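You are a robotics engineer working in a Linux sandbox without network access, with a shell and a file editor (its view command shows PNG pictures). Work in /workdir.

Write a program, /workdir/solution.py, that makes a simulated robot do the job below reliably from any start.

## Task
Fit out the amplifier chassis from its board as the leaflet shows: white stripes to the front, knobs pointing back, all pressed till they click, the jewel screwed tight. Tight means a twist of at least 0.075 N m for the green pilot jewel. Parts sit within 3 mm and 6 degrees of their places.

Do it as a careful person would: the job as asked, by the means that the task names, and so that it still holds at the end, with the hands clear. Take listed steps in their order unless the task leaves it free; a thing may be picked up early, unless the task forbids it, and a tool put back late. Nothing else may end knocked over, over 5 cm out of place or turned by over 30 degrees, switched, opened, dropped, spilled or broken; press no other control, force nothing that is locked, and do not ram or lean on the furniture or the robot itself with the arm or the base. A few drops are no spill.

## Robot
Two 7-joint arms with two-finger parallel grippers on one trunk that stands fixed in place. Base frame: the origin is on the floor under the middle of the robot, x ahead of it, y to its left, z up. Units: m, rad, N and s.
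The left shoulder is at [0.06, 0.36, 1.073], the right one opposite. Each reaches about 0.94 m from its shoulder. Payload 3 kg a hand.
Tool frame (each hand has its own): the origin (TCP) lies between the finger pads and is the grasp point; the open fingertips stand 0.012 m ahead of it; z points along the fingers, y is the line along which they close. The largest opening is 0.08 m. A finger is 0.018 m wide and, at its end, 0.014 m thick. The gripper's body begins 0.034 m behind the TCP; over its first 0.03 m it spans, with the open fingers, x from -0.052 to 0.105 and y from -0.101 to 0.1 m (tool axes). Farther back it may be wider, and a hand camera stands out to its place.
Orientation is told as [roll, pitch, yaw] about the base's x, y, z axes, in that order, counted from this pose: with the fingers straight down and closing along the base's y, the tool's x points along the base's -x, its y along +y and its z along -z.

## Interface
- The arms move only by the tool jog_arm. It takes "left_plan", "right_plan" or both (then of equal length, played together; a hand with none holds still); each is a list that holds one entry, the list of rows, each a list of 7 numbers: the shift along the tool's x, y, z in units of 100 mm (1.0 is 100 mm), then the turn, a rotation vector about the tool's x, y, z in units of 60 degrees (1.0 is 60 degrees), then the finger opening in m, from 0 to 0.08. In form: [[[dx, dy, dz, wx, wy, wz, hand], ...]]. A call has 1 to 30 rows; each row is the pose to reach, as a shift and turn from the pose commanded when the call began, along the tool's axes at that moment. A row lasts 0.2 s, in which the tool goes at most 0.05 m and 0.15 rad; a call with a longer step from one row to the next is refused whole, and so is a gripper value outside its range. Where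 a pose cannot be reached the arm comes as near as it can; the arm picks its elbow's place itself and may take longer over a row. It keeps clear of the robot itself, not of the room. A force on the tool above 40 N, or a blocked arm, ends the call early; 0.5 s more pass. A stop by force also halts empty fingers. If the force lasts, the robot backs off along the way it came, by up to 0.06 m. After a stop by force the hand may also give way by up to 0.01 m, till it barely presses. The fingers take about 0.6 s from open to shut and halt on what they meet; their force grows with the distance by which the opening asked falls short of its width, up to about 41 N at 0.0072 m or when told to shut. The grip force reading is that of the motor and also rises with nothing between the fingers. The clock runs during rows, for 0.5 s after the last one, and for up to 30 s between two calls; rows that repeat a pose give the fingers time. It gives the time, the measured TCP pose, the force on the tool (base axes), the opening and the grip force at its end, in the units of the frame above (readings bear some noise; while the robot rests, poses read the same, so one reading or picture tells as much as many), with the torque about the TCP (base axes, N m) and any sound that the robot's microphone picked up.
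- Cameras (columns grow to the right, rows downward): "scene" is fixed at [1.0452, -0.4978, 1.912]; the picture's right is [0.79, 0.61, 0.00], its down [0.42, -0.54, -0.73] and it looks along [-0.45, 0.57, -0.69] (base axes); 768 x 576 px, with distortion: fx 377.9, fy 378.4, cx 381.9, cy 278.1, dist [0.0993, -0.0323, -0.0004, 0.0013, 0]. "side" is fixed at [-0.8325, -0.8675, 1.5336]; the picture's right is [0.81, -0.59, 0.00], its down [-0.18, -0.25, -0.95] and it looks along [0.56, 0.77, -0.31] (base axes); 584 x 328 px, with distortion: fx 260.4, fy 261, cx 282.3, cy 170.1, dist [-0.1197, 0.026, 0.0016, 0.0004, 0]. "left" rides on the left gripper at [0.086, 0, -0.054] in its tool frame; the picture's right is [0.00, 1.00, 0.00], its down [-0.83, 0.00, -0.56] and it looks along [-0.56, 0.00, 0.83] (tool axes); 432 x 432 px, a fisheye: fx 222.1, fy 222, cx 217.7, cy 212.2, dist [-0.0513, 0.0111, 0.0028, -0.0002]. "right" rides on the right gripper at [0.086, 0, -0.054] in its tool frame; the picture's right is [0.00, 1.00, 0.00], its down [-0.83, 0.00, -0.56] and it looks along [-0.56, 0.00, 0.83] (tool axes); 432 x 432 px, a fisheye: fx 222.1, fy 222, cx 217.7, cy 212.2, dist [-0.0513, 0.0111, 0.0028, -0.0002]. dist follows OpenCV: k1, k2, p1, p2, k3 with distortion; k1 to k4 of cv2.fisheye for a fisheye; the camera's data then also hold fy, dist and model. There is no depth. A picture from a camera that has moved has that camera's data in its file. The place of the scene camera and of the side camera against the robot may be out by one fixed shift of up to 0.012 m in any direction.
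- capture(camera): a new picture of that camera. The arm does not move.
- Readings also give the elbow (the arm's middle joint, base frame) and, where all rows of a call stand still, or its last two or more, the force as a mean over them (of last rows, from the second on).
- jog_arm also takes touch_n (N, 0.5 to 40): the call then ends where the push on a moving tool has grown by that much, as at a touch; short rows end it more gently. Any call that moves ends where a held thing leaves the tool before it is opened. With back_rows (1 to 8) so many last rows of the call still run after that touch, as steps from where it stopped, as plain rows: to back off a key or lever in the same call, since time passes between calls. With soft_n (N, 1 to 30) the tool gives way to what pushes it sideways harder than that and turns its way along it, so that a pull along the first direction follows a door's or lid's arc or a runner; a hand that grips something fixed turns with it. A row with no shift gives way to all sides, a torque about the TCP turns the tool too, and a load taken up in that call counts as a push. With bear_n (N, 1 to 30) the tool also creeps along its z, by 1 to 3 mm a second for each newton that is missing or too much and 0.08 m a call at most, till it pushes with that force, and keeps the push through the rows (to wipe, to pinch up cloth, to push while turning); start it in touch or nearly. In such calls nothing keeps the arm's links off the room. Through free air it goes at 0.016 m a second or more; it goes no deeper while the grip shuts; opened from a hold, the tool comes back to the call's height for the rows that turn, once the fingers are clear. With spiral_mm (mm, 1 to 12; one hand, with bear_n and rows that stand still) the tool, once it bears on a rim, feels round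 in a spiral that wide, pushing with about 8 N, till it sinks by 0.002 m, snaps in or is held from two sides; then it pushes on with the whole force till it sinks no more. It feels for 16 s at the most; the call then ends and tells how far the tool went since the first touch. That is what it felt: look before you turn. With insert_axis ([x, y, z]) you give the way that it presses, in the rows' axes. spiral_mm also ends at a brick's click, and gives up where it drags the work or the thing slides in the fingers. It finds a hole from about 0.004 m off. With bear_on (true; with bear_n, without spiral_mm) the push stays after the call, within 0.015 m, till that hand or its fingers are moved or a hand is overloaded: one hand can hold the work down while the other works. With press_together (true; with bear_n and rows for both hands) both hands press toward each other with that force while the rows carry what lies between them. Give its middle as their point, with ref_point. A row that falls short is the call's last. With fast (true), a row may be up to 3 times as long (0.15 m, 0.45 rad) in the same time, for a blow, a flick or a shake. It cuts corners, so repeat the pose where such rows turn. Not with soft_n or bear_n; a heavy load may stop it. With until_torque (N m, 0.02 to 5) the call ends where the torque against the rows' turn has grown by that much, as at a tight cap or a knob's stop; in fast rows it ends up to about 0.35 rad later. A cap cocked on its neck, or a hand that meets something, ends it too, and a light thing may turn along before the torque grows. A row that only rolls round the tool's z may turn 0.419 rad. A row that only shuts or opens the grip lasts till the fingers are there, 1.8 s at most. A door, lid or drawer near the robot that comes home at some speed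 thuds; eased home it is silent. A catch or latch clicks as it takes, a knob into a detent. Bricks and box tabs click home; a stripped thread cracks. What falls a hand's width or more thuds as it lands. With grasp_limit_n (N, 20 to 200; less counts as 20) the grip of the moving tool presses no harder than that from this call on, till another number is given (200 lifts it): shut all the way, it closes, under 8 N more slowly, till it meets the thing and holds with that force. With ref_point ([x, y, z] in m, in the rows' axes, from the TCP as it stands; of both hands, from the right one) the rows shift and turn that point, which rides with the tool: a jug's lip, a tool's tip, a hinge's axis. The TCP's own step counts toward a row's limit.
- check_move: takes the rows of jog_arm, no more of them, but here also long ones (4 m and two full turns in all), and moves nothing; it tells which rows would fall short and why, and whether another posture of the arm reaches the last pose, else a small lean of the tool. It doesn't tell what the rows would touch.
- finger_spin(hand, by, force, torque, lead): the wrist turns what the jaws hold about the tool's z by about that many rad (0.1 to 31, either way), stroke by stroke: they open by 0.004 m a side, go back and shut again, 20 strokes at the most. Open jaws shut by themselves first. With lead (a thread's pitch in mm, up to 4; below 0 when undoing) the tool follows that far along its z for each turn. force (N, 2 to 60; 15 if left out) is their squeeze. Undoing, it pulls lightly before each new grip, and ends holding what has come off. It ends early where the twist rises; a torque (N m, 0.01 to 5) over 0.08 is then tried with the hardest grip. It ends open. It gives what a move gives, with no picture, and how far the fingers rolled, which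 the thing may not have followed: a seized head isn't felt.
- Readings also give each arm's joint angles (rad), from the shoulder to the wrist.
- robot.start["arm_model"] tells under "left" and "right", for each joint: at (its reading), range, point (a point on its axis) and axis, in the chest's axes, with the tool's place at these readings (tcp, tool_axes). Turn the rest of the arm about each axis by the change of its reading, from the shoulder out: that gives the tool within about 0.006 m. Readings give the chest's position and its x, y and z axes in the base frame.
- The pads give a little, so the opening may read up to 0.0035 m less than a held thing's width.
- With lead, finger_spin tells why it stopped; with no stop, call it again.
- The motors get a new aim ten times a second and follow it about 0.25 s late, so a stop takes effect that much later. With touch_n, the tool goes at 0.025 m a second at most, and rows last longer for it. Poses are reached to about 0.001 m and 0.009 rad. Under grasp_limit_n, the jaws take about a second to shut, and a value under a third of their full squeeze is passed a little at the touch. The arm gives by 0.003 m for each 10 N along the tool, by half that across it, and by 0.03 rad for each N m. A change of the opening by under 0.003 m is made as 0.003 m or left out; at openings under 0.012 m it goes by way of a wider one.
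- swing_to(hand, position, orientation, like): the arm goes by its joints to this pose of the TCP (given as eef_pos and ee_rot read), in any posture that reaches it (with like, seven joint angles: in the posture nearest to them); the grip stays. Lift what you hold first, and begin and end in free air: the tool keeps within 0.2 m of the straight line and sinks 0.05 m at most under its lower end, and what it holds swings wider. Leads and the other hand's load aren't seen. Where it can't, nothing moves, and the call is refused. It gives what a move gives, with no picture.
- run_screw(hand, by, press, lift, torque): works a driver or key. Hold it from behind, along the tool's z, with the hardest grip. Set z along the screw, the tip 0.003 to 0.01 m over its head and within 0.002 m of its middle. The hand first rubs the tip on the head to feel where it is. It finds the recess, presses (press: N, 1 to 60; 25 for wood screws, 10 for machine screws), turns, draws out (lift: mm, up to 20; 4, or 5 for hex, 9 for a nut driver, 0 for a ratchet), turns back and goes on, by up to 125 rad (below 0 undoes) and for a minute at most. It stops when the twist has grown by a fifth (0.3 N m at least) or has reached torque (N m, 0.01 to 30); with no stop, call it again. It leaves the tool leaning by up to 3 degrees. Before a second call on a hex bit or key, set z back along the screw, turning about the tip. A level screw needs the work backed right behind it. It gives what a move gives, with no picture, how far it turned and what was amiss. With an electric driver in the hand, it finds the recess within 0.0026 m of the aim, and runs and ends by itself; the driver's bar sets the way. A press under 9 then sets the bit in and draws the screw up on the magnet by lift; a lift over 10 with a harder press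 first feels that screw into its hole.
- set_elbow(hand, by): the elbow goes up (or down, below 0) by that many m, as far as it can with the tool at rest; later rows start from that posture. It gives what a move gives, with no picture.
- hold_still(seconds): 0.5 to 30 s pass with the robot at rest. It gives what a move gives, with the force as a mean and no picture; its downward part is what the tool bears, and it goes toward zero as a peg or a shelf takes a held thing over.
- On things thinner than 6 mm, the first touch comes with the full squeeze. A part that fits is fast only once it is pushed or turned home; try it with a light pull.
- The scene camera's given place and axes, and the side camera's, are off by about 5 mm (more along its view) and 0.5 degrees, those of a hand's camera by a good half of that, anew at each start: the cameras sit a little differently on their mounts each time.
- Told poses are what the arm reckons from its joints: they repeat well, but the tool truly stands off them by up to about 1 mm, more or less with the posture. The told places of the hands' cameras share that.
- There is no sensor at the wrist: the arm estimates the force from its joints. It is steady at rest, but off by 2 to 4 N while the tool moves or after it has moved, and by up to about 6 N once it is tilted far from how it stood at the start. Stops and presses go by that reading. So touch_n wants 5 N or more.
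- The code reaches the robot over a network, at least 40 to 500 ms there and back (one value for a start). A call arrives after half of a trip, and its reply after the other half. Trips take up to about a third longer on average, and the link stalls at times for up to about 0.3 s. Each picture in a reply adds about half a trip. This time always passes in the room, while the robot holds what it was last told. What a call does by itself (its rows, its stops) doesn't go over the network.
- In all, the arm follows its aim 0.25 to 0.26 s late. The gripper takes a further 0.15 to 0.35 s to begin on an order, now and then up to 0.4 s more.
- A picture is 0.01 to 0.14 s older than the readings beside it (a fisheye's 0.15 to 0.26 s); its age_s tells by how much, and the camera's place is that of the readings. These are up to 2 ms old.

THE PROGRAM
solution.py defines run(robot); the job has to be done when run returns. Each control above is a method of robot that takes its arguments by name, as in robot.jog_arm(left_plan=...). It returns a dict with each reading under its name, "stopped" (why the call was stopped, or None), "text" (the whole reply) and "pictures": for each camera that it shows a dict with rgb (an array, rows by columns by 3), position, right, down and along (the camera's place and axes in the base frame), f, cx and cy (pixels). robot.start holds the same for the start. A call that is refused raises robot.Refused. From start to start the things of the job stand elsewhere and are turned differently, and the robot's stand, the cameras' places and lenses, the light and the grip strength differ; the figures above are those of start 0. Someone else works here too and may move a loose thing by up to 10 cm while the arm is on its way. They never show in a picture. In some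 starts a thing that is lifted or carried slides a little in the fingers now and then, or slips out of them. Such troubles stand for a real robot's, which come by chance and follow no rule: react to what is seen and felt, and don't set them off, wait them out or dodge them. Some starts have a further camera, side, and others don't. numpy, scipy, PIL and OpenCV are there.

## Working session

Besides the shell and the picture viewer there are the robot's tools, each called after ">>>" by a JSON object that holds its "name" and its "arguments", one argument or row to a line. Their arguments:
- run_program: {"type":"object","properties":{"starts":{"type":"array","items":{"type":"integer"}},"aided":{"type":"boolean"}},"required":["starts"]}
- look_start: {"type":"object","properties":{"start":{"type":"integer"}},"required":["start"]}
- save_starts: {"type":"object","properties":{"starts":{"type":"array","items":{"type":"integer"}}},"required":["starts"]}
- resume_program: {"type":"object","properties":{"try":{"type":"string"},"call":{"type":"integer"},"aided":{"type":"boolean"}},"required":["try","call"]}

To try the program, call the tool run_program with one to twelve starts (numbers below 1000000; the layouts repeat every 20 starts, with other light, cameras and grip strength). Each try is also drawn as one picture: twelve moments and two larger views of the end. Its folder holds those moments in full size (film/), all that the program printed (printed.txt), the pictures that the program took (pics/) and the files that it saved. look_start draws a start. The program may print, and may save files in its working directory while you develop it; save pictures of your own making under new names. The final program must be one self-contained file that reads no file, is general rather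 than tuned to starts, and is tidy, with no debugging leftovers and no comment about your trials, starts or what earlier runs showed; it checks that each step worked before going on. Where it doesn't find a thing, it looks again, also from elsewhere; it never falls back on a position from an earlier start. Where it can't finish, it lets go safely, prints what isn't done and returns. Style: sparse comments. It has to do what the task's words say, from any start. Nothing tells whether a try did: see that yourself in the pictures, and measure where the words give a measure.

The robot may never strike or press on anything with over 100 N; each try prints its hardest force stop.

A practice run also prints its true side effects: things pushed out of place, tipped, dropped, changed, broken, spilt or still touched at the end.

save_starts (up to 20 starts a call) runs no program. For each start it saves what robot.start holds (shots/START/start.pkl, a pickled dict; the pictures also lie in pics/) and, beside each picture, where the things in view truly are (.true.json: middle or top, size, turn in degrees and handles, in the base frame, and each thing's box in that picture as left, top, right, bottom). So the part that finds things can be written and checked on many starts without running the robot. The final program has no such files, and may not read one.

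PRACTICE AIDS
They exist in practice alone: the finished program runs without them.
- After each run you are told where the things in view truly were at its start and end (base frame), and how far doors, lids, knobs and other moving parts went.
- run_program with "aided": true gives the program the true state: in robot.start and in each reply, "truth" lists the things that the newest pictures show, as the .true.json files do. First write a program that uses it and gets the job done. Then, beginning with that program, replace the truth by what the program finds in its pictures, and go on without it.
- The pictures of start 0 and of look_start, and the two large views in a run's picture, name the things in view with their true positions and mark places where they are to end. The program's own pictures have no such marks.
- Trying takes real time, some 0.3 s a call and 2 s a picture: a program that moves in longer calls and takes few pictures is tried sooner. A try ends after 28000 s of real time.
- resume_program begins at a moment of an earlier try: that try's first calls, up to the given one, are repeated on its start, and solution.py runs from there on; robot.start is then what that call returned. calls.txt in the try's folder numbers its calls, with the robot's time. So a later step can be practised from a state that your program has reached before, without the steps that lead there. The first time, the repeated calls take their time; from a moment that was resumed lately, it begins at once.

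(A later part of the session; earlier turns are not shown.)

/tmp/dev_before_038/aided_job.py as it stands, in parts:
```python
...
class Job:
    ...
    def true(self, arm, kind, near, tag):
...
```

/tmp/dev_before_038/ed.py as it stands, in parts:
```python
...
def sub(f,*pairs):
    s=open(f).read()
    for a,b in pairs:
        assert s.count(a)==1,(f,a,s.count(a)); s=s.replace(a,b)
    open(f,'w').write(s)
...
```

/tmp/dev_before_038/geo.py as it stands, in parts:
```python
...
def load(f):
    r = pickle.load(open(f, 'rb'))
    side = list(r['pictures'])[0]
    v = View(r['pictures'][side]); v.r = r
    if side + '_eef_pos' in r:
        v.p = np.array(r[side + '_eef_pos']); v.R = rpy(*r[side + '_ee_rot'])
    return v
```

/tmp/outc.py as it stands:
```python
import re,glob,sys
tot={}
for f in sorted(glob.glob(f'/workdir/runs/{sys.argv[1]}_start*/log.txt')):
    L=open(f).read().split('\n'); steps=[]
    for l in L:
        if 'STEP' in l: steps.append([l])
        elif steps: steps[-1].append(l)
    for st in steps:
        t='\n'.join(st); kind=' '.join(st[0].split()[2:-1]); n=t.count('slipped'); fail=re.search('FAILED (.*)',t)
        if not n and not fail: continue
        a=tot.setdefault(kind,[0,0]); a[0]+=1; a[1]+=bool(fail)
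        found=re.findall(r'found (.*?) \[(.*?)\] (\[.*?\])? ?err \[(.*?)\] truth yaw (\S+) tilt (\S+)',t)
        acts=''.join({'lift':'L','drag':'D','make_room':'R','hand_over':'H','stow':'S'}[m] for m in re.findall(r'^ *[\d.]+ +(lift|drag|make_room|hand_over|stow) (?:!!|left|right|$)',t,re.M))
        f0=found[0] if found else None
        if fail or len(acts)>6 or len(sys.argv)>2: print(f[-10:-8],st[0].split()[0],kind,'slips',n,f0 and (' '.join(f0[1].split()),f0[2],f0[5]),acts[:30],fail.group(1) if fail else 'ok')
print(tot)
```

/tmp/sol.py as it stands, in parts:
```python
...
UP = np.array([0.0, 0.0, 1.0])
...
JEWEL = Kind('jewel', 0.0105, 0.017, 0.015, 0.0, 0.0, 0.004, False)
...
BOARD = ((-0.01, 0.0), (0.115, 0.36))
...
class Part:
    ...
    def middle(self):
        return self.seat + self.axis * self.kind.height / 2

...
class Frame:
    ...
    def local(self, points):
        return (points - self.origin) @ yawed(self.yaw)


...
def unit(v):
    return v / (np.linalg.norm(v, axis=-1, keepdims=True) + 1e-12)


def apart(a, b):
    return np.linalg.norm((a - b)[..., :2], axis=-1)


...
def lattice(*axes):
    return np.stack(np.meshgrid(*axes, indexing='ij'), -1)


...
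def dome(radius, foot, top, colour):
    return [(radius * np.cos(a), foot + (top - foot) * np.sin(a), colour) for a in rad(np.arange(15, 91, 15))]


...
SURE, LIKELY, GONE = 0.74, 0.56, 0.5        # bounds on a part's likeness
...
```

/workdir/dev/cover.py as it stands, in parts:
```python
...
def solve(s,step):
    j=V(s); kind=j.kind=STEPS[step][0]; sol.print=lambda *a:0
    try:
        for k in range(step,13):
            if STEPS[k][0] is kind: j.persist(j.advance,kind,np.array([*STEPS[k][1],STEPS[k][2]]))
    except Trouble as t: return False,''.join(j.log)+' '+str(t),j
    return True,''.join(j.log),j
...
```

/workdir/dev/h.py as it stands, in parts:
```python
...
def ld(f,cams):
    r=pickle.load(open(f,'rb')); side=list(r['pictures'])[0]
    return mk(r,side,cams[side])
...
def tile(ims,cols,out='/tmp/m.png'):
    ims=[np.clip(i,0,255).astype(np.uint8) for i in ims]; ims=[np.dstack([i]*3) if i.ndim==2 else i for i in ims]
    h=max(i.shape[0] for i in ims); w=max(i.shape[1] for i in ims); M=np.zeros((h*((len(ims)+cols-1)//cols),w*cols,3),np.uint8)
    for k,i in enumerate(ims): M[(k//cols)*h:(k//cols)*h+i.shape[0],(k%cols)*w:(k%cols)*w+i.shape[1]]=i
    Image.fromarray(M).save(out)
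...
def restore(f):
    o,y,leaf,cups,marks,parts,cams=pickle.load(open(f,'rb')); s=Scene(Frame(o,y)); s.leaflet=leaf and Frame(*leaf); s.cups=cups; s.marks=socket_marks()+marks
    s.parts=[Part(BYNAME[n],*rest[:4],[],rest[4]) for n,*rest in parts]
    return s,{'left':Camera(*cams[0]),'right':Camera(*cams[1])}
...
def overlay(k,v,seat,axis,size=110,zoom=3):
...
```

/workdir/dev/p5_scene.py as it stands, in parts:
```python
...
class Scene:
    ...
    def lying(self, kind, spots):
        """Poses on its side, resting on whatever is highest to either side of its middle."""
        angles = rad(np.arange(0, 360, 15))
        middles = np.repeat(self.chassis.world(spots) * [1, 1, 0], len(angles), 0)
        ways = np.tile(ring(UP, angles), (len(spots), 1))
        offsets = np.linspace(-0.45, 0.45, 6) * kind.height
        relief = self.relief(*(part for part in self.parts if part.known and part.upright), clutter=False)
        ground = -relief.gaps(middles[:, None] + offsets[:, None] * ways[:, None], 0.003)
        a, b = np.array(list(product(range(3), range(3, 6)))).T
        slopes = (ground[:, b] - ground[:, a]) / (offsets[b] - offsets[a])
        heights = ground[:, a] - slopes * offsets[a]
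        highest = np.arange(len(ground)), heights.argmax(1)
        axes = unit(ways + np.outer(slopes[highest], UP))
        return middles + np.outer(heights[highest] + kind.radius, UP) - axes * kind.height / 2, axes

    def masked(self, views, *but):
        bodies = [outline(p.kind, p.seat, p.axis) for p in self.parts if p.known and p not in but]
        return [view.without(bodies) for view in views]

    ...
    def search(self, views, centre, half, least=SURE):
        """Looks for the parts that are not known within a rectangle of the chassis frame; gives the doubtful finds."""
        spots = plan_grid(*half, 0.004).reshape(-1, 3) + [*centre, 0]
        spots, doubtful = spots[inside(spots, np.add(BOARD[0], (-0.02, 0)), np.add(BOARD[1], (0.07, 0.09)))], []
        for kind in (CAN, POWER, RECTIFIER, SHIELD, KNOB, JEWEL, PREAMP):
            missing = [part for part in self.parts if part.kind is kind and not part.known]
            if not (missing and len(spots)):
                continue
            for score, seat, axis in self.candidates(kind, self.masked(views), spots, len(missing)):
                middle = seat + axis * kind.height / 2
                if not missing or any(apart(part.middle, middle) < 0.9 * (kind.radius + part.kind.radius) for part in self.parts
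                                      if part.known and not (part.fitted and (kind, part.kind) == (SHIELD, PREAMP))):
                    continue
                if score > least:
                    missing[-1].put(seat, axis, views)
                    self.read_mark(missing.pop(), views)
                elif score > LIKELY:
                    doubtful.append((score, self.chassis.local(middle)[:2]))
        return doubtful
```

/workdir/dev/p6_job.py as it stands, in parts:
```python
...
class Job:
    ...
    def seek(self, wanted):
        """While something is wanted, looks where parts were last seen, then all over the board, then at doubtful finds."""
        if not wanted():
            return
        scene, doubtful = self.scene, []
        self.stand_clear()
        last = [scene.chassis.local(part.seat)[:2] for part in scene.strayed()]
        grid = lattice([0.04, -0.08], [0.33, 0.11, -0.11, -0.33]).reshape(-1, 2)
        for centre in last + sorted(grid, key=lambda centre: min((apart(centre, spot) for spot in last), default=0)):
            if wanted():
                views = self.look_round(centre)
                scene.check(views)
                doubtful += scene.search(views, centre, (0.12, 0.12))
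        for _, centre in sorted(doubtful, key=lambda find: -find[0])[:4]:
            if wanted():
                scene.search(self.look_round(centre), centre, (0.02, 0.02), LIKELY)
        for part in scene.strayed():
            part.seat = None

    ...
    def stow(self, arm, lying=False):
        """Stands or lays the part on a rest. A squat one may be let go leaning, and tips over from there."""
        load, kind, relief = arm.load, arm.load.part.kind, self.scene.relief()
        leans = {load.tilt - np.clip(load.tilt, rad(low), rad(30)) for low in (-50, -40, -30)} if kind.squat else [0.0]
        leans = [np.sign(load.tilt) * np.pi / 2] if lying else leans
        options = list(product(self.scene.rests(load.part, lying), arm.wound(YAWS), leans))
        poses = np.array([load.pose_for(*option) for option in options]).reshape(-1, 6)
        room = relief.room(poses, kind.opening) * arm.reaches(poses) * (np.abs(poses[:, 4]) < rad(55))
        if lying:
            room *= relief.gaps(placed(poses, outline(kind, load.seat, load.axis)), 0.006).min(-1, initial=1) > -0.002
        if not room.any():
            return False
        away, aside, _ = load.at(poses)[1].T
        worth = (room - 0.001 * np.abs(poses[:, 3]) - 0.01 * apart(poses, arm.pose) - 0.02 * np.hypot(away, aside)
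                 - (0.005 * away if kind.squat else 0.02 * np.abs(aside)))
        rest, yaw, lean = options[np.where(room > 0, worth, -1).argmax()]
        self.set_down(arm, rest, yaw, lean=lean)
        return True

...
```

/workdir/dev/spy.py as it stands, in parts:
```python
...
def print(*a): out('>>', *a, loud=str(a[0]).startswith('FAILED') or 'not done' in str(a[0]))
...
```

```bash
cd /workdir/dev; cat h.py; cat cover.py; cat /tmp/t5.py; cat ed.py; ls /workdir /workdir/*/ | head -80
```

```text
import pickle,glob,os,sys,time
src=''.join(open(f'/workdir/dev/{n}.py').read() for n in ('p1_model','p3_camera','p4_parts','p2_arm','p5_scene','p6_job'))
open('/tmp/sol.py','w').write(src); sys.path.insert(0,'/tmp'); import sol as _m; globals().update({k:v for k,v in _m.__dict__.items() if not k.startswith('__')})
from PIL import Image
np.set_printoptions(precision=2,suppress=True,linewidth=160)
RUNS=[d for d in sorted(glob.glob('/workdir/runs/01[23]_start*')) if os.path.exists(d+'/s_right5.pkl')]
class Stub:
    def __init__(s,r): s.start=r
    def capture(s,camera): return s.start
def mk(r,side,cam):
    a=Arm(Stub(r),side); a.camera=cam; v=a.look(); v.pose,v.r,v.side=a.measured(),r,side; v.p=v.pose[:3]; v.R=tool_axes(v.pose)
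    return v
def ld(f,cams):
    r=pickle.load(open(f,'rb')); side=list(r['pictures'])[0]
    return mk(r,side,cams[side])
def zero(): return {'left':Camera(),'right':Camera()}
def calib(d):
    o,y,m=pickle.load(open(d+'/calib.pk','rb')); cams={s:Camera(m[s]) for s in m}; ch=Frame(o,y)
    sv=[ld(f'{d}/s_{s}{k}.pkl',cams) for s in m for k in range(6)]
    balance([v for v in sv if v.p[2]<1.1],ch)
    return ch,cams,sv
def tile(ims,cols,out='/tmp/m.png'):
    ims=[np.clip(i,0,255).astype(np.uint8) for i in ims]; ims=[np.dstack([i]*3) if i.ndim==2 else i for i in ims]
    h=max(i.shape[0] for i in ims); w=max(i.shape[1] for i in ims); M=np.zeros((h*((len(ims)+cols-1)//cols),w*cols,3),np.uint8)
    for k,i in enumerate(ims): M[(k//cols)*h:(k//cols)*h+i.shape[0],(k%cols)*w:(k%cols)*w+i.shape[1]]=i
    Image.fromarray(M).save(out)
NAMES = {JEWEL: 'green pilot jewel', KNOB: 'oxblood pointer knob', POWER: 'tall power valve', RECTIFIER: 'brown-based rectifier valve', CAN: 'blue filter can', PREAMP: 'small preamp valve', SHIELD: 'valve shield'}
KINDS={n:k for k,n in NAMES.items()}; BYNAME={k.name:k for k in NAMES}
def true_parts(r):
    return [(KINDS[t['name']],np.array([*t['centre'][:2],t['foot_top_z'][1]-KINDS[t['name']].height]),wrap(rad(t['yaw']+90)),t['tilt']) for t in r['truth'] if t['name'] in KINDS]
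def restore(f):
    o,y,leaf,cups,marks,parts,cams=pickle.load(open(f,'rb')); s=Scene(Frame(o,y)); s.leaflet=leaf and Frame(*leaf); s.cups=cups; s.marks=socket_marks()+marks
    s.parts=[Part(BYNAME[n],*rest[:4],[],rest[4]) for n,*rest in parts]
    return s,{'left':Camera(*cams[0]),'right':Camera(*cams[1])}
def arms0():
    r=pickle.load(open('/workdir/shots/0/start.pkl','rb')); return [Arm(Stub(r),s) for s in ('left','right')]
def overlay(k,v,seat,axis,size=110,zoom=3):
    fl,ri,_=skin(k); to=v.eye-seat; up=to@axis; fr=unit(to-up*axis); out=to@fr; sd=np.cross(axis,fr)
    P=[]
    for r,h,sg,n0,n1,_ in fl.T:
        c=(r-n1*(up-h)/n0)/out
        if abs(c)<1: P.append(seat+h*axis+r*(c*fr+sg*np.sqrt(1-c*c)*sd))
    for r,h,a,b0,b1,n0,n1 in ri.T:
        if max(b0*(out*np.cos(a)-r)+b1*(up-h),n0*(out*np.cos(a)-r)+n1*(up-h))>0: P.append(seat+h*axis+r*(np.cos(a)*fr+np.sin(a)*sd))
    uv=v.project(np.array(P)); c=uv.mean(0); size=max(size,1.15*np.ptp(uv,axis=0).max()); z=330/size
    M=np.array([[-z,0,165+z*c[0]],[0,-z,165+z*c[1]]]); im=cv2.warpAffine(np.clip(v.rgb*1.3,0,255).astype(np.uint8),M,(330,330),flags=cv2.INTER_CUBIC)
    for p in uv: cv2.circle(im,tuple((M@[*p,1]).round().astype(int)),1,(255,0,0),-1)
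    return im
"""planning-only chains of remedies on made-up or recorded stuck states"""
import sys; sys.path.insert(0,'/workdir/dev')
from h import *
import sol
from multiprocessing import Pool
KIT=[(.68,-.225,0),(.68,.29,40),(.68,.365,-25),(.825,.29,15),(.825,.365,-20),(.75,.29,-30),(.75,.365,25)]+[(x,y,0) for x in(.825,.75) for y in(-.172,-.227,-.282)]
def state(step):
    ch=Frame(np.array([0.765,0.05,0.943]),0.0); s=Scene(ch); s.leaflet=Frame(np.array([0.742,0.643,0.88]),0.0)
    for k,(p,(x,y,t),(kind,place,h)) in enumerate(zip(s.parts,KIT,STEPS)):
        p.put(np.array([x,y,0.895+kind.cup])); p.readings=[(rad(t),0.6)]
        if not kind.squat: s.cups.append(np.r_[ch.local(p.seat)[:2],BOARD_LEVEL+(kind.cup or PEG)])
        if k<step: p.put(ch.at(place,h)); p.fitted=True
    return s
class Done(Exception): pass
class VArm(Arm):
    def __init__(s,side): Arm.__init__(s,Stub(START),side); s.w=0.08; s.on=None
    width=property(lambda s:getattr(s,'w',0.08))
    def measured(s): return s.pose if hasattr(s,'pose') else Arm.measured(s)
    def play(s,poses,**o):
        if 'bear_n' in o: s.job.dragged(poses[-1]-s.pose)
        s.pose=poses[-1]; return True
    def lower(s,goal): s.pose=shifted(goal,0.006*UP)
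    def jaws(s,o): s.opening=o; s.w=o or s.job.span
    def holds(s,k): return True
    def look(s): return None
START=pickle.load(open('/workdir/shots/0/start.pkl','rb'))
class V(Job):
    def __init__(j,s):
        j.arms=[VArm('left'),VArm('right')]; j.scene=s; j.stops=j.redone=0; j.log=[]
        for a in j.arms: a.job=j; a.pose=pose_at((.53,.36*a.sign,1.12))
    def go(j,arm,goal):
        st=j.scene.relief().route(arm,goal)
        if arm.reach(np.array(st)).min()<-0.002:
            j.scene.balks.append(goal); j.log.append('!'); raise Setback('reach')
        arm.pose=st[-1]
    def seek(j,w):
        for p in j.scene.strayed(): p.known=True
    def face(j,p): p.readings=[(0.3,0.6)]; return []
    def dragged(j,by): j.cur.seat=j.cur.seat+0.8*by[:3]
    def drag(j,p):
        j.cur=p; r=Job.drag(j,p); j.log+=['D']*r; return r
    def lift(j,p,tight=False):
        p.views=[0]*4; r=Job.lift(j,p,tight); j.log+=['l' if tight else 'L']*r; return r
    def take(j,arm,part,pose,lead):
        j.span=2*part.kind.radius; arm.jaws(0.0); arm.load=Load.held_at(pose,part,part.seat,part.axis); arm.source=None; part.known=False; arm.pose=shifted(pose,0.025*UP); j.grip=pose
    def hand_over(j,g):
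        r=Job.hand_over(j,g); j.log+=['H']*r; return r
    def set_down(j,arm,seat,yaw,mark=(0.0,0.0),lean=0.0):
        part=arm.load.part; home=arm.load.pose_for(seat,yaw,lean); j.travel(arm,shifted(home,(part.kind.pins+0.024)*UP)); s,a=arm.load.at(home)
        part.put(*((seat,UP*np.sign(a[2])) if abs(a[2])>0.6 else (s,unit(a*[1,1,0])))); part.readings=[mark]; arm.load=None; arm.jaws(part.kind.opening); arm.pose=shifted(home,0.05*UP)
        j.log.append('_' if part.lies else 'S')
    def carry(j,part,leg):
        part.put(leg.rest); part.readings=[(leg.turn,0.6)]; j.log.append('c' if part.kind is j.kind else 'R')
    def fit(j,part,leg,seat):
        part.put(j.scene.chassis.world(seat)); part.fitted=True; j.log.append('F'); return True
def solve(s,step):
    j=V(s); kind=j.kind=STEPS[step][0]; sol.print=lambda *a:0
    try:
        for k in range(step,13):
            if STEPS[k][0] is kind: j.persist(j.advance,kind,np.array([*STEPS[k][1],STEPS[k][2]]))
    except Trouble as t: return False,''.join(j.log)+' '+str(t),j
    return True,''.join(j.log),j
def moved(a):
    step,which,x,y=a; s=state(step); p=s.parts[which]; p.seat=np.array([x,y,0.895])
    if s.relief(p).gaps(p.seat,p.kind.radius+0.003)<-0.001 or not inside(s.chassis.local(p.seat),BOARD[0],np.array(BOARD[1])-0.011): return None
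    return solve(s,step)[:2]
def fallen(step,seed):
    rng=np.random.default_rng(seed); s=state(step); p=s.parts[step]; c=s.chassis.local(p.seat)[:2]; p.known=False; rel=s.relief(); goal=np.array(STEPS[step][1])
    while True:
        spot=np.r_[c+unit(goal-c)*rng.uniform(-0.02,0.05)+rng.normal(0,0.035,2),0][None]; seats,axes=s.lying(p.kind,spot); k=rng.integers(len(seats))
        if abs(axes[k,2])<0.3 and rel.gaps(outline(p.kind,seats[k],axes[k],-0.002),0).min()>-0.002 and (seats[k]+axes[k]*p.kind.height/2)[2]<0.9+p.kind.radius+0.012*(rng.random()<0.25):
            p.put(seats[k],axes[k]); return s,p
def one(a):
    s,p=fallen(*a); txt=f'{a} {p.kind.name} mid {(p.middle*1000).round()} {p.axis.round(1)}'; t0=time.time(); ok,log,_=solve(s,a[0]); return ok,f'{txt} {log} {time.time()-t0:.0f}s'
def recorded(f):
    s,_=restore(f); step=next(k for k,(kind,place,h) in enumerate(STEPS) if kind.name==RECS[f] and not any(p.fitted and p.kind is kind and apart(p.seat,s.chassis.at(place))<0.01 for p in s.parts))
    for p in s.parts:
        if not p.known: p.seat=None
    txt=' '.join(f'{p.kind.name} {(p.middle*1000).round()} {p.axis.round(1)}' for p in s.parts if p.known and not p.upright)
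    ok,log,_=solve(s,step); return f'{f[14:17]}_{f[23:25]}/{f[-6:-3]} {RECS[f]}: {txt} -> {log}'
import re
RECS={}
for f in sorted(glob.glob('/workdir/runs/03[5-9]_start*/log.txt')+glob.glob('/workdir/runs/0[4-9]*_start*/log.txt')):
    for n,k in re.findall(r'make_room #(\d+).*no\n.*FAILED there is no way to move the (.*)',open(f).read()): RECS[f[:-7]+f'u{int(n):03d}.pk']=k
if __name__=='__main__':
    pool=Pool(2)
    if sys.argv[1]=='moved':
        step,which=int(sys.argv[2]),int(sys.argv[3]); x0,y0=KIT[which][:2]; xs,ys=np.arange(0.655,0.785,0.012),y0+np.arange(-8,9)*0.012
        cases=[(step,which,x,y) for x in xs for y in ys if np.hypot(x-x0,y-y0)<0.102]; res=dict(zip(cases,pool.map(moved,cases,1)))
        print('    ',*(f'{y*1000:6.0f}' for y in ys))
        for x in xs: print(f'{x*1000:4.0f}',*(f"{'' if not r else r[1].replace('F','').replace('c','')[:6] or '.' if r[0] else 'XX':>6}" for r in (res.get((step,which,x,y)) for y in ys)))
    elif sys.argv[1]=='again':
        for ok,t in pool.imap(one,[eval(l[:l.index(')')+1]) for l in open(sys.argv[2]) if l[0]=='(' and ('there is no' in l or 'too many' in l)],1): print(t,flush=True)
    elif sys.argv[1]=='rec': print('\n'.join(pool.map(recorded,[f for f in RECS if len(sys.argv)<3 or f[14:17] in sys.argv[2:]],1)))
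    else:
        res=pool.map(one,[(int(st),k) for st in sys.argv[2].split(',') for k in range(int(sys.argv[3]))],1)
        for ok,t in res:
            if not ok or len(sys.argv)>4: print(t)
        print(sum(r[0] for r in res),'of',len(res))
import sys; sys.path.insert(0,'/workdir/dev')
from cover import *
import builtins
def P(p): return f"{(np.array(p[:3])*1000).round()}{np.degrees(p[3:]).round()}"
def go(j,arm,goal):
    st=j.scene.relief().route(arm,goal); r=arm.reach(np.array(st))
    if r.min()<-0.002:
        builtins.print(' !',arm.side,'from',P(arm.pose),'to',P(goal),'worst',P(st[r.argmin()]),r.argmin(),len(st),(r*1000).round()[::3])
        j.scene.balks.append(goal); j.log.append('!')
        raise (Setback if j.log.count('!')<3 else Trouble)('reach')
    arm.pose=st[-1]
V.go=go
ot=V.take
def take(j,arm,part,pose,lead):
    ot(j,arm,part,pose,lead); builtins.print(' take',arm.side,P(pose),'part',P(part.middle),part.axis.round(1),'tilt',np.degrees(arm.load.tilt).round())
    if j.log.count('_')>1: raise Trouble('loop')
V.take=take
od=V.dragged
def dragged(j,by): od(j,by); builtins.print(' drag',P(by[:3]),P(j.cur.middle))
V.dragged=dragged
osd=V.set_down
def sd(j,arm,seat,yaw,mark=(0.0,0.0),lean=0.0):
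    builtins.print(" down",P(seat),np.degrees([yaw,lean]).round()); osd(j,arm,seat,yaw,mark,lean)
V.set_down=sd
for a in sys.argv[1:]: print(one(eval(a))[1])
import os; os.chdir('/workdir/dev')
def sub(f,*pairs):
    s=open(f).read()
    for a,b in pairs:
        assert s.count(a)==1,(f,a,s.count(a)); s=s.replace(a,b)
    open(f,'w').write(s)
def between(f,a,b,new):
    s=open(f).read(); i=s.index(a); j=s.index(b,i) if b else len(s); open(f,'w').write(s[:i]+new+s[j:])
/workdir:
__pycache__
dev
pics
runs
shots
solution.py
start0
tab.py

/workdir/__pycache__/:
solution.cpython-313.pyc

/workdir/dev/:
aided_job.py
aided_job_v1.py
base.py
build.sh
cover.py
drops.py
ed.py
geo.py
h.py
lg
mkexp.sh
mock.py
mont.py
old
p1_model.py
p2_arm.py
p3_camera.py
p4_parts.py
p5_scene.py
p6_job.py
spy.py
t.py
upto.py

/workdir/pics/:

/workdir/runs/:
002_start0
003_start0
004_start0
005_start0
006_start0
007_start0
008_start0
009_start0
010_start0
011_start0
012_start1
012_start2
012_start3
012_start4
013_start10
013_start11
013_start12
013_start13
013_start14
013_start15
013_start16
013_start5
013_start6
013_start7
013_start8
013_start9
014_start12
015_start12
016_start12
017_start12
018_start12
018_start7
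019_start12
020_start12
021_start12
022_start12
023_start12
024_start12
025_start12
```

```bash
cd /workdir/dev; cp -r /workdir/dev /tmp/dev_before_040; python3 /tmp/outc.py 039 2>&1 | cut -c1-220 | tail -70; grep -n "FAILED" /workdir/runs/039_*/log.txt | cut -c1-200
```

```text
53 589.9 power valve slips 1 ('677.3 241.7 913.', '[-0.09, 0.99, -0.1]', '92') LDLRLDLLSHSHSSLLLLLLLLLLDLLSHS ok
53 1476.1 rectifier slips 0 None  no rectifier was found
54 439.6 knob slips 1 ('671. 282.2 895.2', '', '180') LDLSLLSLSLLSLSLLSLSLLS ok
54 1689.5 shield slips 0 None  no shield was found
55 750.2 filter can slips 2 ('753.2 346. 911.3', '[0.52, -0.86, 0.0]', '91') LLLLSHSHS ok
55 1153.6 preamp valve slips 1 ('751.2 -227.2 895.4', '', '0') LDLRLDLRLDLLDLSHSHSLLSHSLLSHSH ok
55 1623.6 shield slips 1 ('768.8 -172.1 908.7', '[0.89, 0.45, -0.01]', '90') LDLLDLSHSLLSHSHS ok
55 2002.4 shield slips 0 None  no shield was found
56 925.3 preamp valve slips 1 None  no preamp valve was found
56 1224.9 shield slips 1 ('723.4 -172.4 910.', '[-0.64, -0.77, -0.04]', '90') LLSHSHSLLSHSHS ok
57 73.8 jewel slips 1 None  no jewel was found
57 490.7 power valve slips 1 ('856.6 331.8 914.6', '[0.89, -0.36, -0.28]', '104') LDLDLDLDLR there is no way to move the power valve
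57 651.6 rectifier slips 2 ('795.9 241.5 910.3', '[-0.04, 1.0, -0.05]', '92') LDLDLLSHSLLSHSHS ok
57 977.7 filter can slips 1 ('635. 285. 909.9', '[0.86, -0.51, 0.02]', '90') LLSHSHS ok
57 1226.6 preamp valve slips 1 ('774.3 -71.3 954.2', '[-0.19, -0.98, 0.02]', '91') LDLDLLDLLSHSLLLLSHSHS ok
57 1962.0 shield slips 1 ('754.8 -254.3 906.9', '[0.93, -0.37, 0.01]', '90') LLSHSHS ok
{'jewel': [3, 1], 'knob': [7, 0], 'power valve': [5, 1], 'rectifier': [3, 1], 'filter can': [4, 0], 'preamp valve': [11, 1], 'shield': [12, 2]}
/workdir/runs/039_start53/log.txt:375:1651.6 >> FAILED no rectifier was found
/workdir/runs/039_start54/log.txt:446:1879.4 >> FAILED no shield was found
/workdir/runs/039_start55/log.txt:578:2179.4 >> FAILED no shield was found
/workdir/runs/039_start56/log.txt:277:1124.8 >> FAILED no preamp valve was found
/workdir/runs/039_start57/log.txt:74: 241.1 >> FAILED no jewel was found
/workdir/runs/039_start57/log.txt:209: 651.6 >> FAILED there is no way to move the power valve
```

```bash
cd /workdir/dev; W=210 ./lg /workdir/runs/039_start57 73 245 | head -70; echo; W=210 ./lg /workdir/runs/039_start56 925 1130 | head -60
```

```text
sed: can't read /workdir/runs//workdir/runs/039_start57/log.txt: No such file or directory
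sed: can't read /workdir/runs//workdir/runs/039_start56/log.txt: No such file or directory
```

```bash
cd /workdir/dev; cat lg; sed -n 18,75p /workdir/runs/039_start57/log.txt | cut -c1-230; echo; sed -n 235,280p /workdir/runs/039_start56/log.txt | cut -c1-230
```

```text
#!/bin/bash
# lg RUN [from] [to]
sed 's/stopped in row [0-9]* ([a-z]* hand): the force on the tool changed.*/T/; s/stopped in row [0-9]* ([a-z]* hand)//; s/  */ /g; s/^ //' /workdir/runs/$1/log.txt | grep -v -E 'look_round|place_leaflet' | awk -v a=${2:-0} -v b=${3:-99999} '$1+0>=a && $1+0<=b || $1+0==0' | cut -c1-${W:-190}
  73.8 look_round #14 (1s) [ 723.  -144.5 1097.5] [ 677.3 -217.6 1098.1] [ 718.2 -294.3 1097.7]
  73.8 search ['jewel', 'preamp valve', 'preamp valve', 'preamp valve', 'shield', 'shield', 'shield']
  73.8   found shield [ 748.6 -171.5  894.9]  err [-1.4  0.5 -0.1] truth yaw 0 tilt 0
  73.8   found shield [ 749.  -281.8  894.9]  err [-1.   0.2 -0.1] truth yaw 0 tilt 0
  73.8   found shield [ 748.8 -226.7  894.9]  err [-1.2  0.3 -0.1] truth yaw 0 tilt 0
  73.8   found jewel [ 678.1 -224.8  894.9]  err [-1.9  0.2  0.4] truth yaw 0 tilt 0
  73.8   found preamp valve [ 823.8 -281.7  904.9]  err [-1.2  0.3 -0.6] truth yaw 0 tilt 0
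  73.8   found preamp valve [ 823.6 -226.8  904.9]  err [-1.4  0.2 -0.6] truth yaw 0 tilt 0
  73.8   found preamp valve [ 824.1 -171.5  904.9]  err [-0.9  0.5 -0.6] truth yaw 0 tilt 0
  73.8 search #14 (1s) missing [] doubtful []
  73.8 STEP jewel True
  73.8 plan #14 (1s) jewel [ 678.1 -224.8  894.9] right take/put/tilt/turn [ 20. -40.  15. 300.] rest [695.7  44.9 942.9] mark 0 0.00
  78.8   take jewel #15 [ 678.5 -224.7  909.9][20 15  0] err [-1.5  0.3  0.4] truth yaw 0 tilt 0
  84.5 set_down 
  84.5     DROP at [ 685.3 -116.6  986. ] None
  88.2 >> the jewel slipped out of the fingers; trying again
 100.1   look_round #18 (0s) [ 644.9  -40.7 1098.3] [ 599.3 -114.3 1098.1] [ 640.3 -190.4 1098. ]
 100.1   check #18 (0s) strayed [('jewel', 'err [ 3.3 54.3 75.5] truth yaw -79 tilt 144')]
 100.1   search ['jewel']
 100.1   search #18 (4s) missing ['jewel'] doubtful []
 112.3   look_round #21 (0s) [ 638.5 -133.7 1097.9] [ 597.5  -57.3 1098.5] [ 642.2   15.8 1097.7]
 112.3   check #21 (1s) strayed [('jewel', 'err [ 3.3 54.3 75.5] truth yaw -79 tilt 144')]
 112.3   search ['jewel']
 112.3   search #21 (4s) missing ['jewel'] doubtful [(np.float64(0.61), '[ 775.6 -180.3  942.9]')]
 126.8   look_round #24 (0s) [ 739.     2.4 1081.6] [ 709.7  -57.4 1082. ] [ 753.8 -140.3 1082.1]
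 126.8   check #24 (0s) strayed [('jewel', 'err [ 3.3 54.3 75.5] truth yaw -79 tilt 144')]
 126.8   search ['jewel']
 126.8   search #24 (4s) missing ['jewel'] doubtful []
 140.4   look_round #27 (1s) [ 637.8 -353.6 1098.1] [ 597.  -277.7 1098.3] [ 643.2 -204.2 1097.6]
 140.4   check #27 (1s) strayed [('jewel', 'err [ 3.3 54.3 75.5] truth yaw -79 tilt 144')]
 140.4   search ['jewel']
 140.4   search #27 (4s) missing ['jewel'] doubtful []
 155.2   look_round #30 (1s) [ 762.2 -204.2 1097.8] [ 717.4 -277.7 1097.5] [ 758.6 -353.3 1097.7]
 155.2   check #30 (1s) strayed [('jewel', 'err [ 3.3 54.3 75.5] truth yaw -79 tilt 144')]
 155.2   search ['jewel']
 155.2   search #30 (4s) missing ['jewel'] doubtful []
 175.9   look_round #33 (1s) [ 638.9  237.  1105.5] [ 594.5  160.6 1105.2] [ 638.6   84.7 1104.3]
 175.9   check #33 (0s) strayed [('jewel', 'err [ 3.3 54.3 75.5] truth yaw -79 tilt 144')]
 175.9   search ['jewel']
 175.9   search #33 (4s) missing ['jewel'] doubtful []
 189.8   look_round #36 (1s) [ 757.9   84.2 1105.2] [ 714.1  161.3 1104.4] [ 758.7  237.4 1104.5]
 189.8   check #36 (0s) strayed [('jewel', 'err [ 3.3 54.3 75.5] truth yaw -79 tilt 144')]
 189.8   search ['jewel']
 189.8   search #36 (4s) missing ['jewel'] doubtful []
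 203.4   look_round #39 (1s) [ 618.1  437.3 1104.7] [ 593.7  380.6 1105.2] [ 637.5  303.7 1104.5]
 203.4   check #39 (0s) strayed [('jewel', 'err [ 3.3 54.3 75.5] truth yaw -79 tilt 144')]
 203.4   search ['jewel']
 203.4   search #39 (4s) missing ['jewel'] doubtful []
 219.0   look_round #42 (1s) [ 757.5  283.9 1104.4] [ 713.9  321.2 1104.5] [ 737.8  437.2 1111.3]
 219.0   check #42 (0s) strayed [('jewel', 'err [ 3.3 54.3 75.5] truth yaw -79 tilt 144')]
 219.0   search ['jewel']
 219.0   search #42 (4s) missing ['jewel'] doubtful []
 241.1   look_round #45 (1s) [ 734.4 -104.5 1098.1] [ 690.  -177.7 1099.1] [ 730.3 -254.1 1098.2]
 241.1   search ['jewel']
 241.1   search #45 (1s) missing ['jewel'] doubtful []
 241.1 seek #45 (45s) FALLEN [('pilotjew', [682, -171, 904], 144, -169)]
 241.1 >> FAILED no jewel was found
 241.1 STEP knob True

 966.0   search #94 (4s) missing ['preamp valve'] doubtful []
 978.6   look_round #97 (0s) [ 638.1 -205.5 1103.9] [ 596.6 -282.1 1104. ] [ 642.3 -356.8 1104.1]
 978.6   check #97 (0s) strayed [('preamp valve', 'err [ 77.8 149.8 108.3] truth yaw -47 tilt 91')]
 978.6   search ['preamp valve']
 978.6   search #97 (5s) missing ['preamp valve'] doubtful []
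 993.0   look_round #100 (0s) [ 755.4 -150.  1070.3] [ 708.5  -62.8 1087.3] [ 734.6    1.6 1088.6]
 993.0   check #100 (0s) strayed [('preamp valve', 'err [ 77.8 149.8 108.3] truth yaw -47 tilt 91')]
 993.0   search ['preamp valve']
 993.0   search #100 (4s) missing ['preamp valve'] doubtful []
1006.3   look_round #103 (0s) [ 639.2   15.3 1103.8] [ 597.4  -62.3 1104.3] [ 642.9 -136.8 1104.4]
1006.3   check #103 (0s) strayed [('preamp valve', 'err [ 77.8 149.8 108.3] truth yaw -47 tilt 91')]
1006.3   search ['preamp valve']
1006.3   search #103 (4s) missing ['preamp valve'] doubtful [(np.float64(0.58), '[733.3  38.4 943.4]')]
1028.3   look_round #106 (1s) [ 756.7  242.8 1099.3] [ 698.6  158.9 1110.3] [ 759.    75.5 1094.2]
1028.3   check #106 (0s) strayed [('preamp valve', 'err [ 77.8 149.8 108.3] truth yaw -47 tilt 91')]
1028.3   search ['preamp valve']
1028.3   search #106 (5s) missing ['preamp valve'] doubtful [(np.float64(0.57), '[803.7  43.8 943.4]'), (np.float64(0.57), '[800.   59.7 943.4]')]
1044.1   look_round #109 (0s) [ 643.4   83.3 1113.3] [ 598.6  157.5 1110.1] [ 640.1  234.2 1110.9]
1044.1   check #109 (0s) strayed [('preamp valve', 'err [ 77.8 149.8 108.3] truth yaw -47 tilt 91')]
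1044.1   search ['preamp valve']
1044.1   search #109 (4s) missing ['preamp valve'] doubtful [(np.float64(0.66), '[732.7  38.  943.4]'), (np.float64(0.63), '[776.5  61.2 943.4]')]
1058.7   look_round #112 (0s) [ 740.3  414.5 1110.7] [ 719.   298.2 1110. ] [ 764.7  283.1 1109.8]
1058.7   check #112 (0s) strayed [('preamp valve', 'err [ 77.8 149.8 108.3] truth yaw -47 tilt 91')]
1058.7   search ['preamp valve']
1058.7   search #112 (4s) missing ['preamp valve'] doubtful []
1072.0   look_round #115 (0s) [ 644.4  303.3 1109.9] [ 599.4  377.9 1111. ] [ 620.7  434.2 1111.5]
1072.0   check #115 (0s) strayed [('preamp valve', 'err [ 77.8 149.8 108.3] truth yaw -47 tilt 91')]
1072.0   search ['preamp valve']
1072.0   search #115 (4s) missing ['preamp valve'] doubtful []
1087.3   look_round #118 (0s) [ 688.3  112.1 1110.7] [ 645.5   35.7 1110.2] [ 690.7  -38.2 1110.5]
1087.3   search ['preamp valve']
1087.3   search #118 (1s) missing ['preamp valve'] doubtful []
1101.1   look_round #121 (0s) [ 715.1    4.  1109.5] [ 680.6   59.1 1094.3] [ 691.5  135.6 1110.1]
1101.1   search ['preamp valve']
1101.1   search #121 (2s) missing ['preamp valve'] doubtful []
1110.8   look_round #124 (0s) [ 688.1  113.  1110.1] [ 646.6   36.6 1110.4] [ 691.2  -38.5 1110.1]
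1110.8   search ['preamp valve']
1110.8   search #124 (2s) missing ['preamp valve'] doubtful []
1124.8   look_round #127 (0s) [ 721.9    7.6 1113.2] [ 688.    20.8 1093.3] [ 751.4  131.7 1079.8]
1124.8   search ['preamp valve']
1124.8   search #127 (2s) missing ['preamp valve'] doubtful []
1124.8 seek #127 (53s) FALLEN [('preamval', [748, -432, 890], 91, -137)]
1124.8 >> FAILED no preamp valve was found
1124.8 STEP shield True
1124.8 seek #127 (0s) FALLEN [('preamval', [748, -432, 890], 91, -137)]
1124.8 plan #127 (0s) shield [ 750.  -172.5  895.4] right take/put/tilt/turn [ 50.  35.   5. 345.] rest None mark 0 0.00
```

```bash
cd /workdir/dev; cat > /tmp/th.py <<'E'
import json,glob
seen={}
for s in range(20):
    T={}
    for f in glob.glob(f'/workdir/shots/{s}/pics/*.true.json'):
        d=json.load(open(f)); d=d if isinstance(d,list) else d.get('things',d)
        for t in d: T[(t['name'],tuple(round(c,2) for c in t.get('centre',t.get('top',[0,0,0]))))]=t
    ch=[k for k in T if k[0]=='amplifier chassis']
    print(s,[(k[0][:14],k[1],[round(x,2) for x in T[k].get('size',[])]) for k in T if not any(w in k[0] for w in ('valve','knob','jewel','can','socket','shaft'))])
E
python3 /tmp/th.py | cut -c1-900
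```

```text
0 [('amplifier chas', (0.76, 0.05, 0.95), [0.36, 0.18, 0.12]), ('amplifier kit ', (0.76, 0.05, 0.89), [0.72, 0.23, 0.03]), ('amplifier leaf', (0.74, 0.65, 1.01), [0.42, 0.19, 0.27])]
1 [('flux cleaner s', (0.95, -0.39, 1.06), []), ('amplifier chas', (0.76, 0.05, 0.95), [0.36, 0.18, 0.12]), ('pedal enclosur', (0.93, -0.24, 0.9), [0.06, 0.11, 0.03])]
2 []
3 [('flux cleaner s', (0.95, -0.39, 1.06), []), ('amplifier chas', (0.76, 0.05, 0.95), [0.36, 0.18, 0.12]), ('amplifier kit ', (0.76, 0.05, 0.89), [0.72, 0.23, 0.03])]
4 [('amplifier chas', (0.76, 0.05, 0.95), [0.36, 0.18, 0.12]), ('amplifier kit ', (0.76, 0.05, 0.89), [0.72, 0.23, 0.03])]
5 [('flux cleaner s', (0.95, -0.39, 1.06), []), ('amplifier chas', (0.76, 0.05, 0.95), [0.36, 0.18, 0.12])]
6 [('amplifier chas', (0.76, 0.05, 0.95), [0.36, 0.18, 0.12]), ('amplifier kit ', (0.76, 0.05, 0.89), [0.72, 0.23, 0.03]), ('flux cleaner s', (0.95, -0.39, 1.06), [])]
7 [('amplifier chas', (0.76, 0.05, 0.95), [0.36, 0.18, 0.12]), ('flux cleaner s', (0.95, -0.39, 1.06), []), ('amplifier kit ', (0.76, 0.05, 0.89), [0.72, 0.23, 0.03])]
8 [('amplifier chas', (0.76, 0.05, 0.95), [0.36, 0.18, 0.12]), ('amplifier kit ', (0.76, 0.05, 0.89), [0.72, 0.23, 0.03]), ('flux cleaner s', (0.95, -0.39, 1.06), [])]
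9 [('flux cleaner s', (0.95, -0.39, 1.06), []), ('amplifier chas', (0.76, 0.05, 0.95), [0.36, 0.18, 0.12]), ('amplifier kit ', (0.76, 0.05, 0.89), [0.72, 0.23, 0.03])]
10 [('amplifier chas', (0.76, 0.05, 0.95), [0.36, 0.18, 0.12]), ('amplifier kit ', (0.76, 0.05, 0.89), [0.72, 0.23, 0.03])]
11 [('amplifier chas', (0.76, 0.05, 0.95), [0.36, 0.18, 0.12]), ('flux cleaner s', (0.95, -0.39, 1.06), []), ('amplifier kit ', (0.76, 0.05, 0.89), [0.72, 0.23, 0.03])]
12 [('amplifier chas', (0.76, 0.05, 0.95), [0.36, 0.18, 0.12]), ('amplifier kit ', (0.76, 0.05, 0.89), [0.72, 0.23, 0.03])]
13 [('flux cleaner s', (0.95, -0.39, 1.06), []), ('amplifier chas', (0.76, 0.05, 0.95), [0.36, 0.18, 0.12]), ('amplifier kit ', (0.76, 0.05, 0.89), [0.72, 0.23, 0.03])]
14 [('flux cleaner s', (0.95, -0.39, 1.06), []), ('amplifier chas', (0.76, 0.05, 0.95), [0.36, 0.18, 0.12]), ('amplifier kit ', (0.76, 0.05, 0.89), [0.72, 0.23, 0.03])]
15 [('amplifier chas', (0.76, 0.05, 0.95), [0.36, 0.18, 0.12]), ('amplifier kit ', (0.76, 0.05, 0.89), [0.72, 0.23, 0.03])]
16 [('amplifier chas', (0.76, 0.05, 0.95), [0.36, 0.18, 0.12]), ('amplifier kit ', (0.76, 0.05, 0.89), [0.72, 0.23, 0.03])]
17 [('amplifier chas', (0.76, 0.05, 0.95), [0.36, 0.18, 0.12]), ('amplifier kit ', (0.76, 0.05, 0.89), [0.72, 0.23, 0.03]), ('flux cleaner s', (0.95, -0.39, 1.06), [])]
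18 [('amplifier chas', (0.76, 0.05, 0.95), [0.36, 0.18, 0.12]), ('flux cleaner s', (0.95, -0.39, 1.06), [])]
19 [('amplifier chas', (0.76, 0.05, 0.95), [0.36, 0.18, 0.12]), ('amplifier kit ', (0.76, 0.05, 0.89), [0.72, 0.23, 0.03])]
```

View /workdir/start0/pics/000_scene.png

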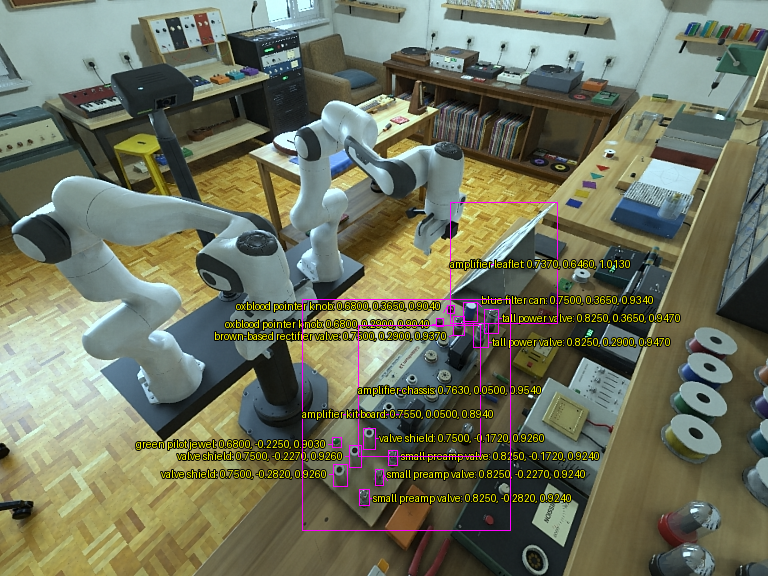

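```bash
cd /workdir/dev; cat > /tmp/e40.py <<'E'
import sys; sys.path.insert(0,'/workdir/dev')
from ed import *
sub('p5_scene.py',
('''        """Poses on its side, resting on whatever is highest to either side of its middle."""''',
 '''        """Poses on its side, resting on whatever is highest to either side of its middle; the jewel also rests on its dome."""'''),
('''        return middles + np.outer(heights[highest] + kind.radius, UP) - axes * kind.height / 2, axes
''','''        middles += np.outer(heights[highest] + kind.radius, UP)
        if kind is JEWEL:
            middles, axes = np.vstack([middles, middles - 0.0015 * UP]), np.vstack([axes, unit(ways - 1.38 * UP)])
        return middles - axes * kind.height / 2, axes
'''),
("np.add(BOARD[1], (0.07, 0.09)))], []","np.add(BOARD[1], (0.07, 0.27)))], []"),
)
sub('p6_job.py',
('''        """While something is wanted, looks where parts were last seen, then all over the board, then at doubtful finds."""''',
 '''        """While something is wanted, looks where parts were last seen, all over the board, beside it and at doubtful finds."""'''),
('''        grid = lattice([0.04, -0.08], [0.33, 0.11, -0.11, -0.33]).reshape(-1, 2)
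        for centre in last + sorted(grid, key=lambda centre: min((apart(centre, spot) for spot in last), default=0)):
''','''        board = sorted(lattice([0.04, -0.08], [0.33, 0.11, -0.11, -0.33]).reshape(-1, 2),
                       key=lambda centre: min((apart(centre, spot) for spot in last), default=0))
        beside = [(-0.06, -np.copysign(0.52, scene.chassis.local(scene.leaflet.origin)[1]))] if scene.leaflet else []
        for centre in last + board + beside:
'''),
("- (0.005 * away if kind.squat else 0.02 * np.abs(aside)))","- 0.02 * (away if kind.squat else np.abs(aside)))"),
)
E
python3 /tmp/e40.py; cat > /tmp/t6.py <<'E'
import sys; sys.path.insert(0,'/workdir/dev')
from h import *
d='/workdir/runs/039_start57'
for n in (18,21,27):
    s,cams=restore(f'{d}/s{n:03d}.pk'); s0,_=restore(f'{d}/s014.pk')
    s.bare=s.masked([ld(f'{d}/v{k:03d}.pkl',cams) for k in range(3,15)])
    vs=[ld(f'{d}/v{k:03d}.pkl',cams) for k in range(n-2,n+1)]
    t0=time.time()
    c={18:s.chassis.local(np.array([.685,-.1166,.9]))[:2],21:(-0.08,-0.11),27:(-0.08,-0.33)}[n]
    r=s.search(vs,c,(0.12,0.12)); p=s.parts[0]
    print(n,r,p.known,p.known and (p.middle*1000,p.axis),time.time()-t0)
E
python3 /tmp/t6.py; export OMP_NUM_THREADS=1 OPENBLAS_NUM_THREADS=1; python3 /tmp/t5.py 1,0 1,7 0,5 2>&1 | cut -c1-200
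```

```text
18 [(np.float64(0.7339444710142184), array([-0.09, -0.22]))] False False 5.422356605529785
21 [(np.float64(0.7391748781560482), array([-0.08, -0.22])), (np.float64(0.688725357697017), array([-0.09, -0.23])), (np.float64(0.6131463332959828), array([ 0.01, -0.23]))] False False 5.4641807079315186
27 [] False False 5.42487645149231
 take left [676. 289. 915.][ 15.   0. -10.] part [677. 288. 906.][] [1.  0.3 0. ] tilt 90.0
 down [697.  45. 943.][] [-120.   60.]
 take left [694.  40. 960.][60. 30. -0.] part [696.  44. 953.][] [-0.5 -0.9  0. ] tilt -60.0
 down [697.  75. 943.][] [ 30. -30.]
(1, 0) knob mid [677. 288. 906.] [1.  0.3 0. ] FL_LSF 3s
 drag [-29.  28.   0.][] [669. 279. 906.][]
 drag [-10.  17.   0.][] [661. 293. 906.][]
 take left [659. 292. 915.][-60.   0.  10.] part [661. 293. 906.][] [ 0.5 -0.9  0. ] tilt 90.0
 down [697.  45. 943.][] [-120.   60.]
 take left [694.  40. 960.][60. 30. -0.] part [696.  44. 953.][] [-0.5 -0.9  0. ] tilt -60.0
 down [697.  75. 943.][] [ 30. -30.]
(1, 7) knob mid [692. 257. 906.] [ 0.5 -0.9  0. ] FDDL_LSF 6s
 take right [ 681. -261.  911.][15. 20. -0.] part [ 683. -261.  905.][] [-1.  -0.3  0. ] tilt -70.0
 down [697.  45. 943.][] [-50. -40.]
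(0, 5) jewel mid [ 683. -261.  905.] [-1.  -0.3  0. ] LSF 1s
```

```bash
cd /workdir/dev; cat > /tmp/t6.py <<'E'
import sys; sys.path.insert(0,'/workdir/dev')
from h import *
d='/workdir/runs/039_start57'
ims=[]
for n in (18,21):
    s,cams=restore(f'{d}/s{n:03d}.pk'); s0,_=restore(f'{d}/s014.pk')
    s.bare=s.masked([ld(f'{d}/v{k:03d}.pkl',cams) for k in range(3,15)])
    vs=[ld(f'{d}/v{k:03d}.pkl',cams) for k in range(n-2,n+1)]
    t0=time.time()
    r=s.search(vs,(-0.085,-0.22),(0.02,0.02),LIKELY); p=s.parts[0]
    print(n,r,p.known,p.known and (p.middle*1000,p.axis),time.time()-t0)
    ims+=[overlay(JEWEL,v,p.seat,p.axis,60) for v in vs]
tile(ims,3)
from cover import *
s.parts[0].readings=[]
print(solve(s,0)[:2])
E
python3 /tmp/t6.py
```

```text
18 [] True (array([ 678.56, -173.68,  905.3 ]), array([ 0.39, -0.42, -0.82])) 1.1954231262207031
21 [] True (array([ 678.25, -174.92,  903.99]), array([ 0.2 , -0.54, -0.82])) 1.1920206546783447
(False, 'L_L there is no room to put the jewel down')
```

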